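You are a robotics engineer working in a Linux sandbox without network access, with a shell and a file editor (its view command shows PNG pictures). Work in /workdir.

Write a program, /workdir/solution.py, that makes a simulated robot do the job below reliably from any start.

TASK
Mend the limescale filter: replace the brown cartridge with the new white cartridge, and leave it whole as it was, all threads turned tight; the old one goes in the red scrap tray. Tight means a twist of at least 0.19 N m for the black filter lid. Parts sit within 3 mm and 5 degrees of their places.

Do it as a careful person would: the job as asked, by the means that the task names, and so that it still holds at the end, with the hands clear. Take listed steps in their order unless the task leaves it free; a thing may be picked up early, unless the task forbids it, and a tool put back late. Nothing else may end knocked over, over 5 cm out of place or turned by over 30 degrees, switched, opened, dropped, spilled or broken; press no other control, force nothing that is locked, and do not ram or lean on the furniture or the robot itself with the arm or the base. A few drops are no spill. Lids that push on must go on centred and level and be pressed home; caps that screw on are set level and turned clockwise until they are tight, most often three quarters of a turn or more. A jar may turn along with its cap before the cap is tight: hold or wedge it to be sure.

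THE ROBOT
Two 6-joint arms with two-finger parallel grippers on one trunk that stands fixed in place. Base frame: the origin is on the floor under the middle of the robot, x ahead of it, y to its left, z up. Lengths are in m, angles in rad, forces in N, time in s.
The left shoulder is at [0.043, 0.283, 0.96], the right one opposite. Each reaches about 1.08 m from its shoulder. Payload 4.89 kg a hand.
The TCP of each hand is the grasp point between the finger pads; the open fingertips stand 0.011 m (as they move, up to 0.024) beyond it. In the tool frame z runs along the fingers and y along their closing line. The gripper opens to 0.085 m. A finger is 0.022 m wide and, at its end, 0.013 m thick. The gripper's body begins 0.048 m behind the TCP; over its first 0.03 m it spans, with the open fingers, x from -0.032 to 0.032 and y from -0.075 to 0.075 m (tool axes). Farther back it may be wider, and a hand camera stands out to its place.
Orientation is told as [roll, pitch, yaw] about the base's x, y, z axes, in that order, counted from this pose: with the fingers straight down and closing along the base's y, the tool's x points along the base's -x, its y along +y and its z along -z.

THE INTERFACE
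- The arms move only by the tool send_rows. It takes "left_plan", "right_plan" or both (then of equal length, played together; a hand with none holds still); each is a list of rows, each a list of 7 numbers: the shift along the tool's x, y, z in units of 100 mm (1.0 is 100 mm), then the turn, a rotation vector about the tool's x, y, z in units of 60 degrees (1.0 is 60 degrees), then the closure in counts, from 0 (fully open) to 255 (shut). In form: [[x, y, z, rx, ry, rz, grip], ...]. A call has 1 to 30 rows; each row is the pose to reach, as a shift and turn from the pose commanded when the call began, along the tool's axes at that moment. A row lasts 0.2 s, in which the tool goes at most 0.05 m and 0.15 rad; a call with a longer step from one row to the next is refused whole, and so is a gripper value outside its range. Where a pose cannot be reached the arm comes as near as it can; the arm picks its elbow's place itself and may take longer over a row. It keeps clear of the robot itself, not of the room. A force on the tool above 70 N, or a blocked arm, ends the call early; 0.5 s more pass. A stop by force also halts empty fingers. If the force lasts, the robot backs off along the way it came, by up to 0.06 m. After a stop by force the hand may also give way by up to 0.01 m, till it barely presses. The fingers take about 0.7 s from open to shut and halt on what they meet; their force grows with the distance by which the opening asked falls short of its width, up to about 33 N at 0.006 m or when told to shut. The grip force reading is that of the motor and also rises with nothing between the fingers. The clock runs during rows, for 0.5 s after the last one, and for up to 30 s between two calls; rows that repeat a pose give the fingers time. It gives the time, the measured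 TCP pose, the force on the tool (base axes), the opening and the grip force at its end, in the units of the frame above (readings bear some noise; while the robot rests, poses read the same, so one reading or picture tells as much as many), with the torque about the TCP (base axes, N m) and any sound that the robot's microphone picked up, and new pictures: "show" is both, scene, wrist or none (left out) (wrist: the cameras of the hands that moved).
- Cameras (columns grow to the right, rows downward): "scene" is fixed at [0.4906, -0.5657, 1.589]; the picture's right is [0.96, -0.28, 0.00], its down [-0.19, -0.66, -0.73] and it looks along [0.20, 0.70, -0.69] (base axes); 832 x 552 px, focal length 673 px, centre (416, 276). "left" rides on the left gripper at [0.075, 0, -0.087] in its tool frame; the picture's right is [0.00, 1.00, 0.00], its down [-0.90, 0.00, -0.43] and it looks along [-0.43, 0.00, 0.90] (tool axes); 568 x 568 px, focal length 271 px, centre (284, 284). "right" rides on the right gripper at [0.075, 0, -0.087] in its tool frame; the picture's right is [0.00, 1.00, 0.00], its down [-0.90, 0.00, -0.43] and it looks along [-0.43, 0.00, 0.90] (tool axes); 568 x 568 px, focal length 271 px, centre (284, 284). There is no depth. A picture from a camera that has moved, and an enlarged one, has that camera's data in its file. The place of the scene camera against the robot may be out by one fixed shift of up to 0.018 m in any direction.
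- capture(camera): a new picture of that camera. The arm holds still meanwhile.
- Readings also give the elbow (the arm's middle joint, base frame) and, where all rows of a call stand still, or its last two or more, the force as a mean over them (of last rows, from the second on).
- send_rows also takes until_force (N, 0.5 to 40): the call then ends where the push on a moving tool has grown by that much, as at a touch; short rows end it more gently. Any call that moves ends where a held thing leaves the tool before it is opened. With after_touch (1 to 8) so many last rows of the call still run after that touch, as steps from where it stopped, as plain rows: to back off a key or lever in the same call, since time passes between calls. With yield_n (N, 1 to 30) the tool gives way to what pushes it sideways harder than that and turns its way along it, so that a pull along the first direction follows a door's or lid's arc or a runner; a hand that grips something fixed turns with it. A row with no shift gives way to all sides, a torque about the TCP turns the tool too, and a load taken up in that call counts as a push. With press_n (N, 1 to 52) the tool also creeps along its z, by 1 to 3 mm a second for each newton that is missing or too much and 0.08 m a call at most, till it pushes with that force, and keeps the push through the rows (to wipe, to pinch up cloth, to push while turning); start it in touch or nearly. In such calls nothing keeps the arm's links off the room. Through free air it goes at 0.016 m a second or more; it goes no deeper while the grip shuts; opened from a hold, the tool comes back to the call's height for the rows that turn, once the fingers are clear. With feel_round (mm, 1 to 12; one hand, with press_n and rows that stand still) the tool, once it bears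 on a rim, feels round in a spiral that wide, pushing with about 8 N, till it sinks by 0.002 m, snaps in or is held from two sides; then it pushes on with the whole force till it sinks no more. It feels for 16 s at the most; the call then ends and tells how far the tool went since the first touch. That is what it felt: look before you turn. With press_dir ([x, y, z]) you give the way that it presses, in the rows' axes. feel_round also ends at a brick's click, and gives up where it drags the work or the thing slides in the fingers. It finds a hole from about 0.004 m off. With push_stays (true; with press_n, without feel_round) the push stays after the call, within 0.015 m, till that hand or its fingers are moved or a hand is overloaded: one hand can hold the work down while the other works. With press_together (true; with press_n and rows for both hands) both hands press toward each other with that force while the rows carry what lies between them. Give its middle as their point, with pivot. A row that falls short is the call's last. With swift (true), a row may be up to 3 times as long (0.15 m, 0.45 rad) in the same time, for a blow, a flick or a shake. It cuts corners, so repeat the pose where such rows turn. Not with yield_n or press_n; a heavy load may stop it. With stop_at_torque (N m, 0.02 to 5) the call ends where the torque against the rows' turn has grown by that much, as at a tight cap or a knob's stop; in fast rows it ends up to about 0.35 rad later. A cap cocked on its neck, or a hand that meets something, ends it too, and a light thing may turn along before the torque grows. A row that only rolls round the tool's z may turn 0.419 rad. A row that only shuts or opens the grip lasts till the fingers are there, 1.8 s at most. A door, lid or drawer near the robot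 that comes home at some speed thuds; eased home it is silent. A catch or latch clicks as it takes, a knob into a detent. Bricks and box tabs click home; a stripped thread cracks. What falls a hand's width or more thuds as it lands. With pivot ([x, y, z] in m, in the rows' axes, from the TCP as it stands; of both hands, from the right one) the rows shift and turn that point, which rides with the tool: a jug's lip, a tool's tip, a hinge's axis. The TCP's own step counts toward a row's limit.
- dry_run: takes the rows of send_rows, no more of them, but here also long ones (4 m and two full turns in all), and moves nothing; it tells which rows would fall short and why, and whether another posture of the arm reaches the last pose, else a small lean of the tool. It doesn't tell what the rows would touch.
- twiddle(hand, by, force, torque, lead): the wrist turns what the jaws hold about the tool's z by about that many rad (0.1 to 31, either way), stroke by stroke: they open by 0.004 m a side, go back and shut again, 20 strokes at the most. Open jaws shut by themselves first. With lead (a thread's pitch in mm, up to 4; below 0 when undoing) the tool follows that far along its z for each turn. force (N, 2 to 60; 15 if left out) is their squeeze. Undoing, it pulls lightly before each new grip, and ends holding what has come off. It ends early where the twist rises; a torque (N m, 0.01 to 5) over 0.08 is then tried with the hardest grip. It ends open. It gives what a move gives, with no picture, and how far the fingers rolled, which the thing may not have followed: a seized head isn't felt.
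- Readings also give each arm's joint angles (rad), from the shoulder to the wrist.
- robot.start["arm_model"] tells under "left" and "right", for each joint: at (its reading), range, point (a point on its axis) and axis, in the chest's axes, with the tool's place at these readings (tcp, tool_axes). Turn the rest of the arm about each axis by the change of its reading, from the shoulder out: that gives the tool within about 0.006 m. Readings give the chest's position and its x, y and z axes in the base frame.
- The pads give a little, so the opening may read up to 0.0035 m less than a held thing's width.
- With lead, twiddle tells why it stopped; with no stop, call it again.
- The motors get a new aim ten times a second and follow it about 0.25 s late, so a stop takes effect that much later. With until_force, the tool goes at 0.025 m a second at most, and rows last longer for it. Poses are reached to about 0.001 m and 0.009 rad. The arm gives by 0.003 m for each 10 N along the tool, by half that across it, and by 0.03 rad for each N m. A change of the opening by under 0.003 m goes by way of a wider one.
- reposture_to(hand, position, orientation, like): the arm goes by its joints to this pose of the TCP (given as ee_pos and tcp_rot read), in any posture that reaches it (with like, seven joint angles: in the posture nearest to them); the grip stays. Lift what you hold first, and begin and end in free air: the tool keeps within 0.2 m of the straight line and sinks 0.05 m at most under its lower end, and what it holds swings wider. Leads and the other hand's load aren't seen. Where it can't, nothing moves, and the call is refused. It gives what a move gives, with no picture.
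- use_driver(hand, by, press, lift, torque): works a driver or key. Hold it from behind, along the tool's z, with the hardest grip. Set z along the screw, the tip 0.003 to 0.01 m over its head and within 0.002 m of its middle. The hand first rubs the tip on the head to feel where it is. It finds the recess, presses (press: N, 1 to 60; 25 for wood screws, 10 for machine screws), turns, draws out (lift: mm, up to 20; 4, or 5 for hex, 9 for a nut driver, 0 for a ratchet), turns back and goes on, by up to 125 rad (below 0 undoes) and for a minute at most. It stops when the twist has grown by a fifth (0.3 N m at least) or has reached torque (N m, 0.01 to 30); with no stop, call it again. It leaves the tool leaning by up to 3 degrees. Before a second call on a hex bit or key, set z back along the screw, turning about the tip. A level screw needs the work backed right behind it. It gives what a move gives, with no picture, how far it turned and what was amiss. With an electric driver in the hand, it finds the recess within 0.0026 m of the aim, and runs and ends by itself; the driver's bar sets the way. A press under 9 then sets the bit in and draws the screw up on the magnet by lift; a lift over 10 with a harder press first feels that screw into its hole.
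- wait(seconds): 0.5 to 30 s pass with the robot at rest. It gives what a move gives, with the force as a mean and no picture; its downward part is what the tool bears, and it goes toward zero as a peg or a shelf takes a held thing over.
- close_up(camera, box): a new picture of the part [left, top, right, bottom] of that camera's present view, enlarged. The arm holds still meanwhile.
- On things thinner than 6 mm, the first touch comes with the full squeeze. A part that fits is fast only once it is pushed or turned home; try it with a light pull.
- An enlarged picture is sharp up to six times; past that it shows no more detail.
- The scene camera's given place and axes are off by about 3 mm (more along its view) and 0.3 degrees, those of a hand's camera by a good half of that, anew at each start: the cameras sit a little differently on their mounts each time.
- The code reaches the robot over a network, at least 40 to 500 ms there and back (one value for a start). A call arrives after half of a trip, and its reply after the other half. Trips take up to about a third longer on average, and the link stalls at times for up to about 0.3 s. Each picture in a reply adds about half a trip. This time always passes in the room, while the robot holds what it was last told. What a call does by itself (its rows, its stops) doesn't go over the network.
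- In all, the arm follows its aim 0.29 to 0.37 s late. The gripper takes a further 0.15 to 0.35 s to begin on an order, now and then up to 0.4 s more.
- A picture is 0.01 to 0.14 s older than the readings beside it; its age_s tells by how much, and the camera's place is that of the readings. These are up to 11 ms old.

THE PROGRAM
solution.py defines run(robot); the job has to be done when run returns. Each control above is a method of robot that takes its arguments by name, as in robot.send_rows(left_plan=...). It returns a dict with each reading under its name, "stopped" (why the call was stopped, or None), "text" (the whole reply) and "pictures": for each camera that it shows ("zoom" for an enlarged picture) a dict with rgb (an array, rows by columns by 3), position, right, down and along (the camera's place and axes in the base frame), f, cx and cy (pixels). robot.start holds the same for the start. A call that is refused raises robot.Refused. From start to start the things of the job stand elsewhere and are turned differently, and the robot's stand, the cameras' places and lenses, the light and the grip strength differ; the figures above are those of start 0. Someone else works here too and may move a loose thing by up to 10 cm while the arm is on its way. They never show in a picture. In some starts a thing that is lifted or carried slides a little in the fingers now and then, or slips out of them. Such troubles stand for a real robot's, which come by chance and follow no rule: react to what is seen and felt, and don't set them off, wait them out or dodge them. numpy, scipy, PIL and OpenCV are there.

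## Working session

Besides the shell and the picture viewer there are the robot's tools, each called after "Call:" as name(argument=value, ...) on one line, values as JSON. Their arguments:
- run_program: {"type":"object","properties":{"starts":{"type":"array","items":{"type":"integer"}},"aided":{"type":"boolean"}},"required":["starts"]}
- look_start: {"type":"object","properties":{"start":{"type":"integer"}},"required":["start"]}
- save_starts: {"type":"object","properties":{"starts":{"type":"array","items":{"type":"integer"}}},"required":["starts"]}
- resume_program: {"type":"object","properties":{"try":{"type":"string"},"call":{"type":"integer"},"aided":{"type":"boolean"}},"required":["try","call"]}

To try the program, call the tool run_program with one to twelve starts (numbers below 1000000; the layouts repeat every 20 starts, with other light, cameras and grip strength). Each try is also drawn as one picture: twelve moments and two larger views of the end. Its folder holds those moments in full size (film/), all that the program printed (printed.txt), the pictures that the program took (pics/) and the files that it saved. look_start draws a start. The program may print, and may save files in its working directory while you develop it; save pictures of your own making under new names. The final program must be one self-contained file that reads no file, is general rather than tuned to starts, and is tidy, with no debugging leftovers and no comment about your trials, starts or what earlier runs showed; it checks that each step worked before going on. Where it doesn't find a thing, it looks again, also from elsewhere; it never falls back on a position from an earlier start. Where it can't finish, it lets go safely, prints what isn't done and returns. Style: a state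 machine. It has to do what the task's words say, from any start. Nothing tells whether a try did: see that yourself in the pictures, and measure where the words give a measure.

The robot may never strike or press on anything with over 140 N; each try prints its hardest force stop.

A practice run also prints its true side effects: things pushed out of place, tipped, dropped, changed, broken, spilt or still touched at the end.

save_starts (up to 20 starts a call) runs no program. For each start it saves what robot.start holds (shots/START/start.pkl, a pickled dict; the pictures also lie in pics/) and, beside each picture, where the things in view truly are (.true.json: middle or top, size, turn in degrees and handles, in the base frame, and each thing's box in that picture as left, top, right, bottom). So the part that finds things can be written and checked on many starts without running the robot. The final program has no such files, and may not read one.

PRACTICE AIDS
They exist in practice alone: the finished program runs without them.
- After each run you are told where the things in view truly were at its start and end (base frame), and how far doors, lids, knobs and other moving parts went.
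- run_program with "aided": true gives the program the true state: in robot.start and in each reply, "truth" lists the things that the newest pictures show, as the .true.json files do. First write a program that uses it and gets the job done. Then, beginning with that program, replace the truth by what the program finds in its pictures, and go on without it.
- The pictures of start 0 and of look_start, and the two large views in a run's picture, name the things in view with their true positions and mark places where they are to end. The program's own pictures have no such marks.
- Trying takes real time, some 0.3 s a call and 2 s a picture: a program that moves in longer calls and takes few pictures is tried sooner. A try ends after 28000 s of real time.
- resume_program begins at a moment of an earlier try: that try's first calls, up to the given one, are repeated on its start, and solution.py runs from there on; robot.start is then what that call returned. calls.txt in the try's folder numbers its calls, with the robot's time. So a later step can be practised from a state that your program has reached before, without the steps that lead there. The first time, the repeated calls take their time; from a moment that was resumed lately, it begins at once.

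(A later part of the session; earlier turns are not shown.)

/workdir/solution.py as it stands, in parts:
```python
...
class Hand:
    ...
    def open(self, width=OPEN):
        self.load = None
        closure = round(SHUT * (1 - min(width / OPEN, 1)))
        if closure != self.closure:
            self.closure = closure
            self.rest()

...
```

View /tmp/chk4.png

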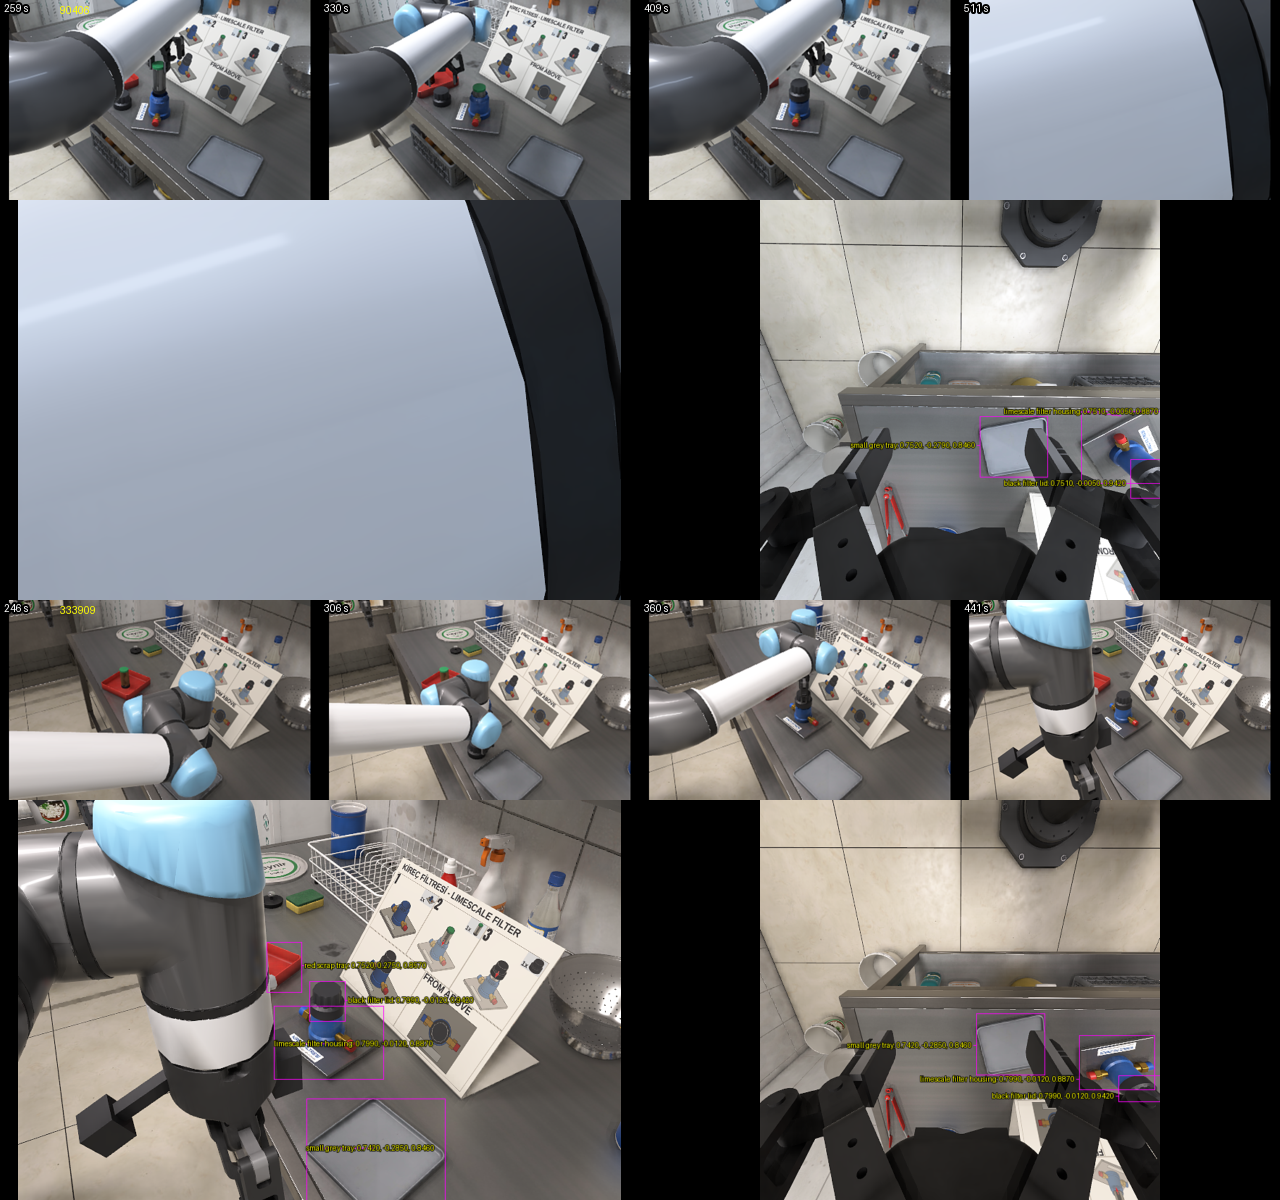

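View /tmp/chk5.png

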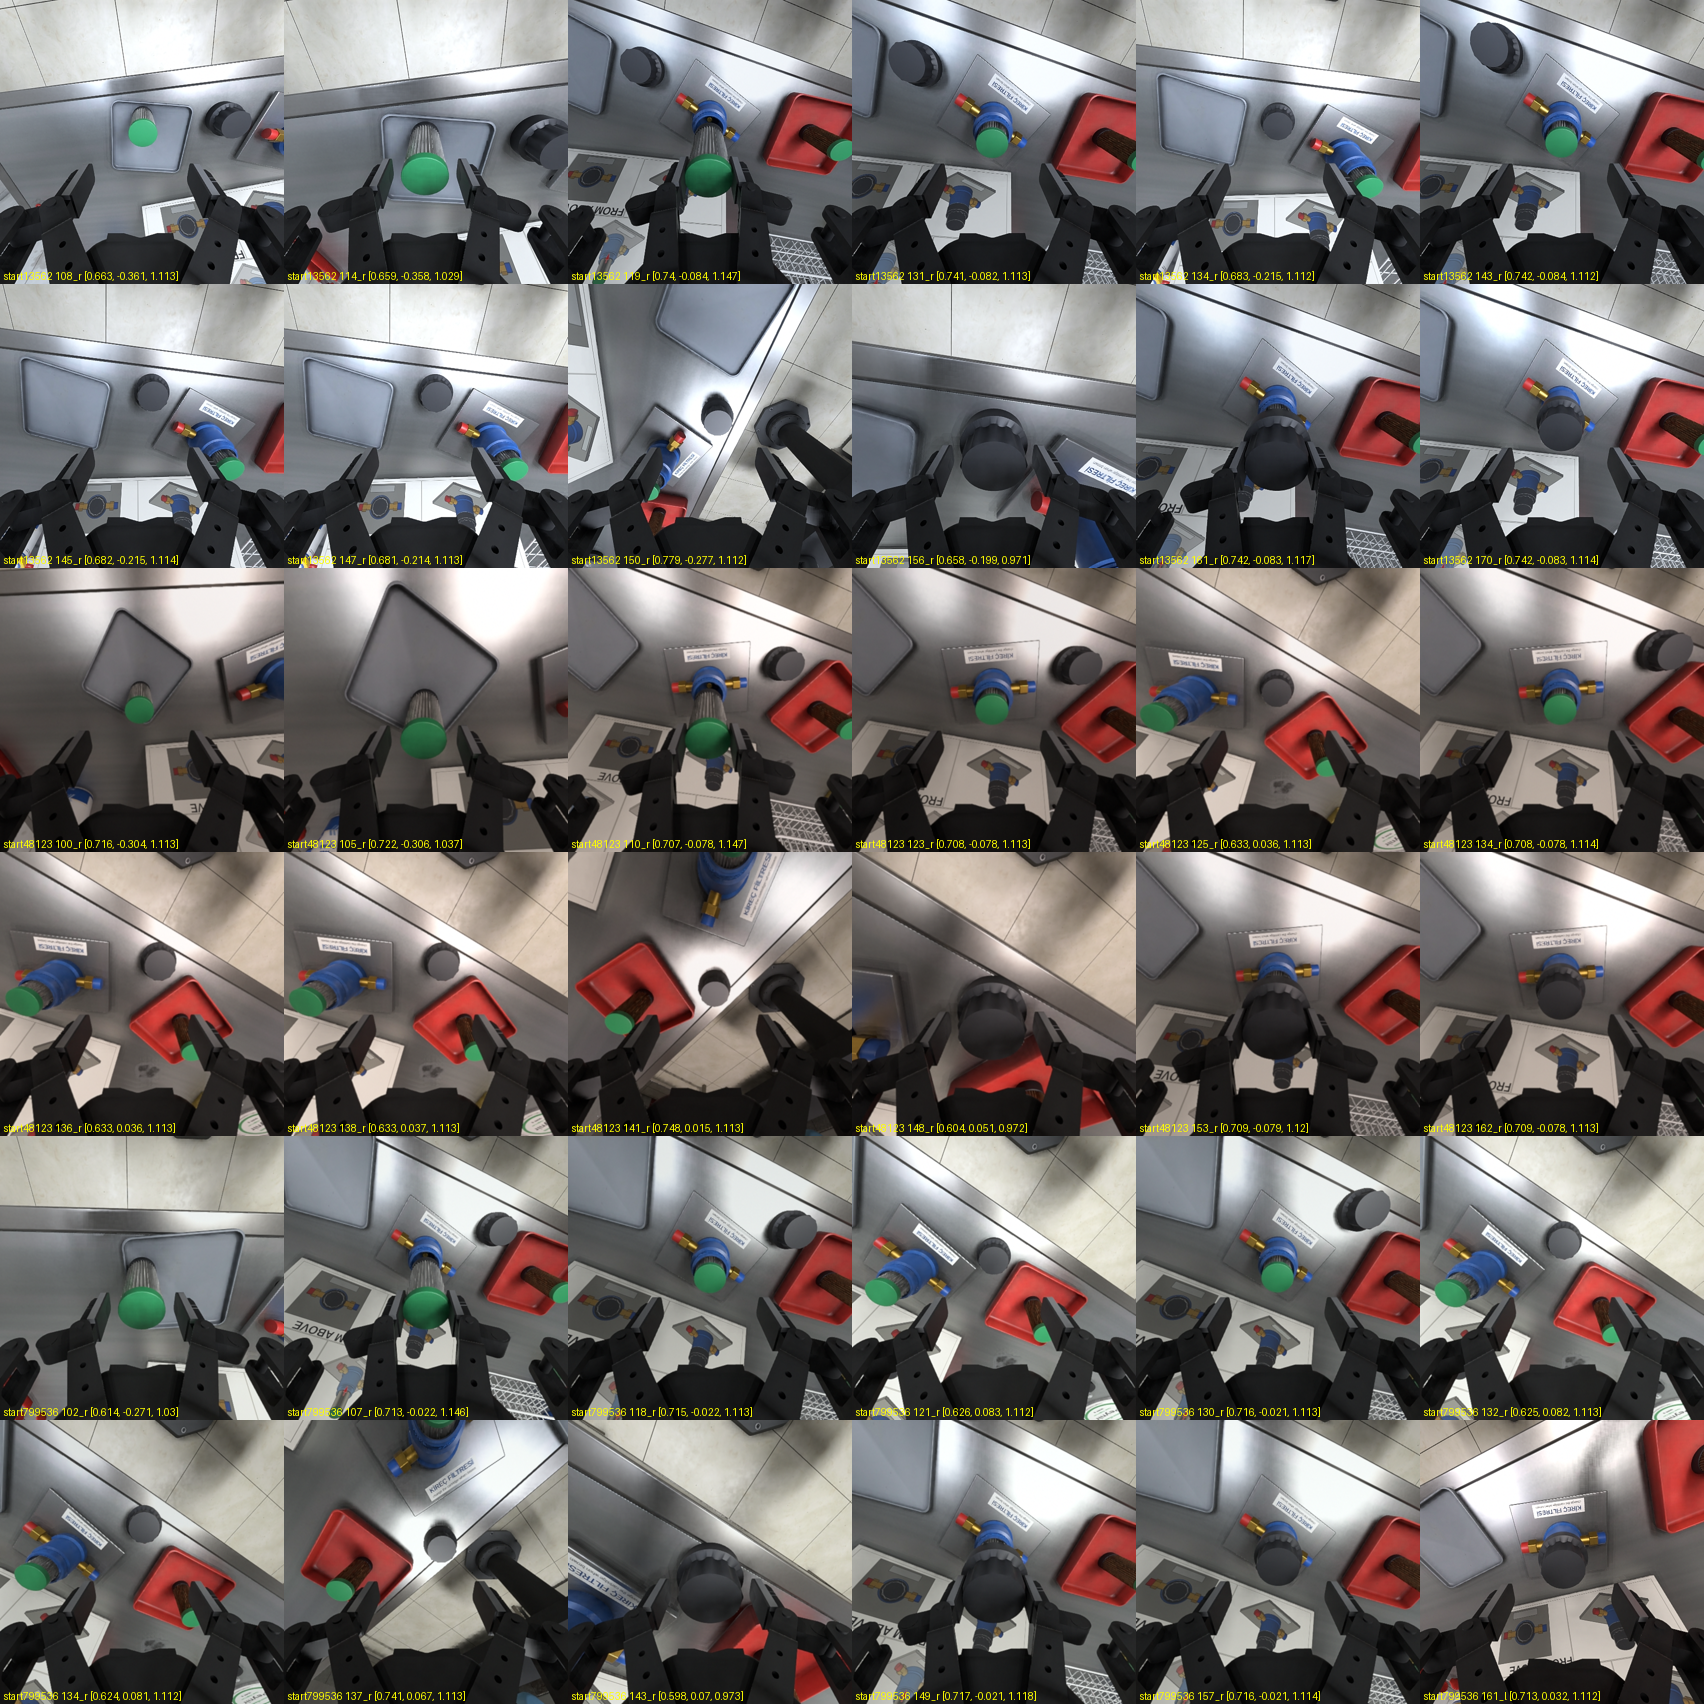

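View /tmp/chk6.png

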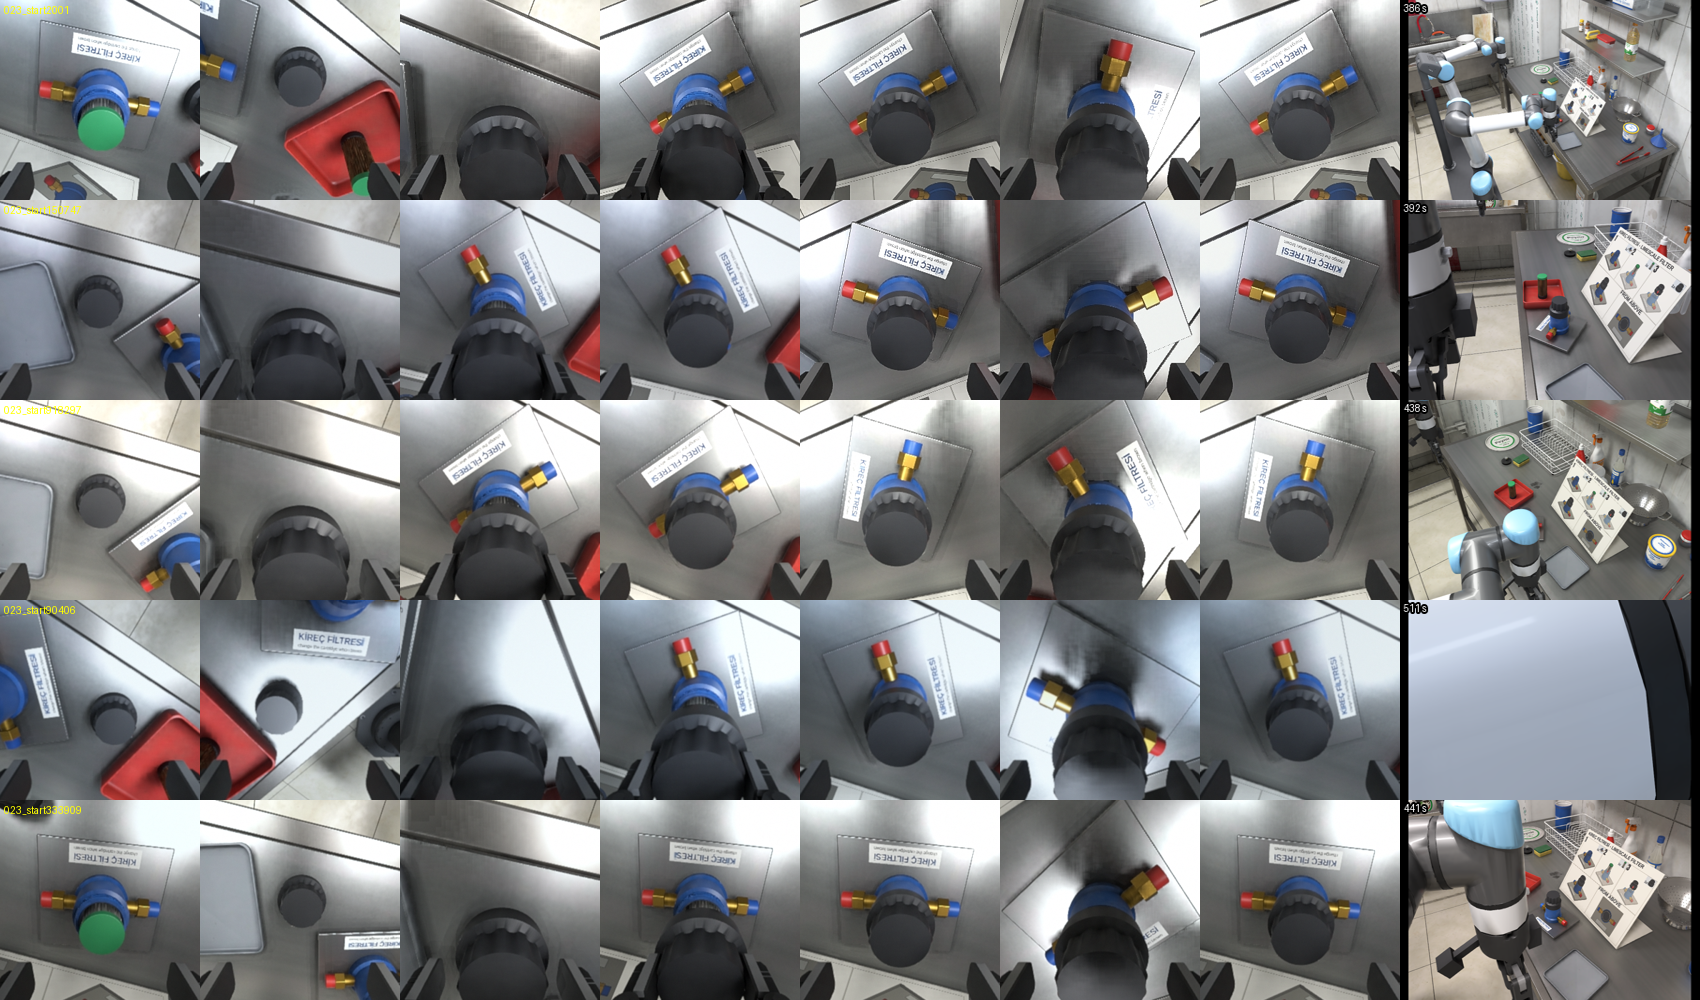

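```bash
cd /workdir; python3 - <<'E'
import glob
from PIL import Image,ImageDraw
o=Image.new('RGB',(1136,568))
for i,d in enumerate(['90406','333909']):
    f=[f for f in sorted(glob.glob('runs/023_start%s/pics/*.png'%d)) if 'scene' not in f][-1]
    im=Image.open(f).convert('RGB'); ImageDraw.Draw(im).text((4,4),f,fill='yellow'); o.paste(im,(568*i,0))
o.save('/tmp/chk7.png')
E
md5sum solution.py runs/023_start90406/solution.py; cat runs/018_*/printed.txt runs/019_*/printed.txt runs/023_*/printed.txt | sort | uniq -c; for d in runs/018_* runs/019_* runs/023_*; do [ $(wc -l < $d/printed.txt) -gt 1 ] && echo -n "$d "; done; echo
```

```text
4ee0793cbd907e0a8f545143e7939733  solution.py
4ee0793cbd907e0a8f545143e7939733  runs/023_start90406/solution.py
     36 Done: cartridge replaced, lid tight, old cartridge in the tray.
      4 FIT_LID: the black lid has moved
      5 FIT_LID: the hand met something on its way down
      1 FIT_LID: the part slipped out of the fingers
      2 INSERT_NEW: the part slipped out of the fingers
      1 UNSCREW: the part slipped out of the fingers
runs/018_start104 runs/018_start105 runs/018_start110 runs/019_start112 runs/019_start116 runs/019_start117 runs/019_start5204 runs/019_start902345 runs/023_start13562 runs/023_start48123 runs/023_start799536 runs/023_start90406 
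```

View /tmp/chk7.png

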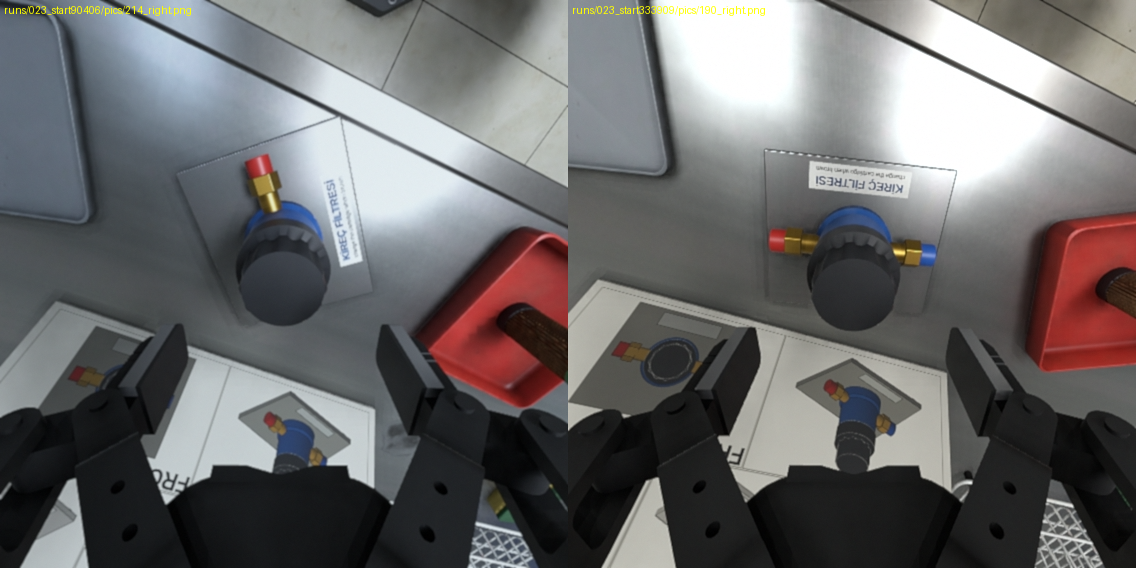

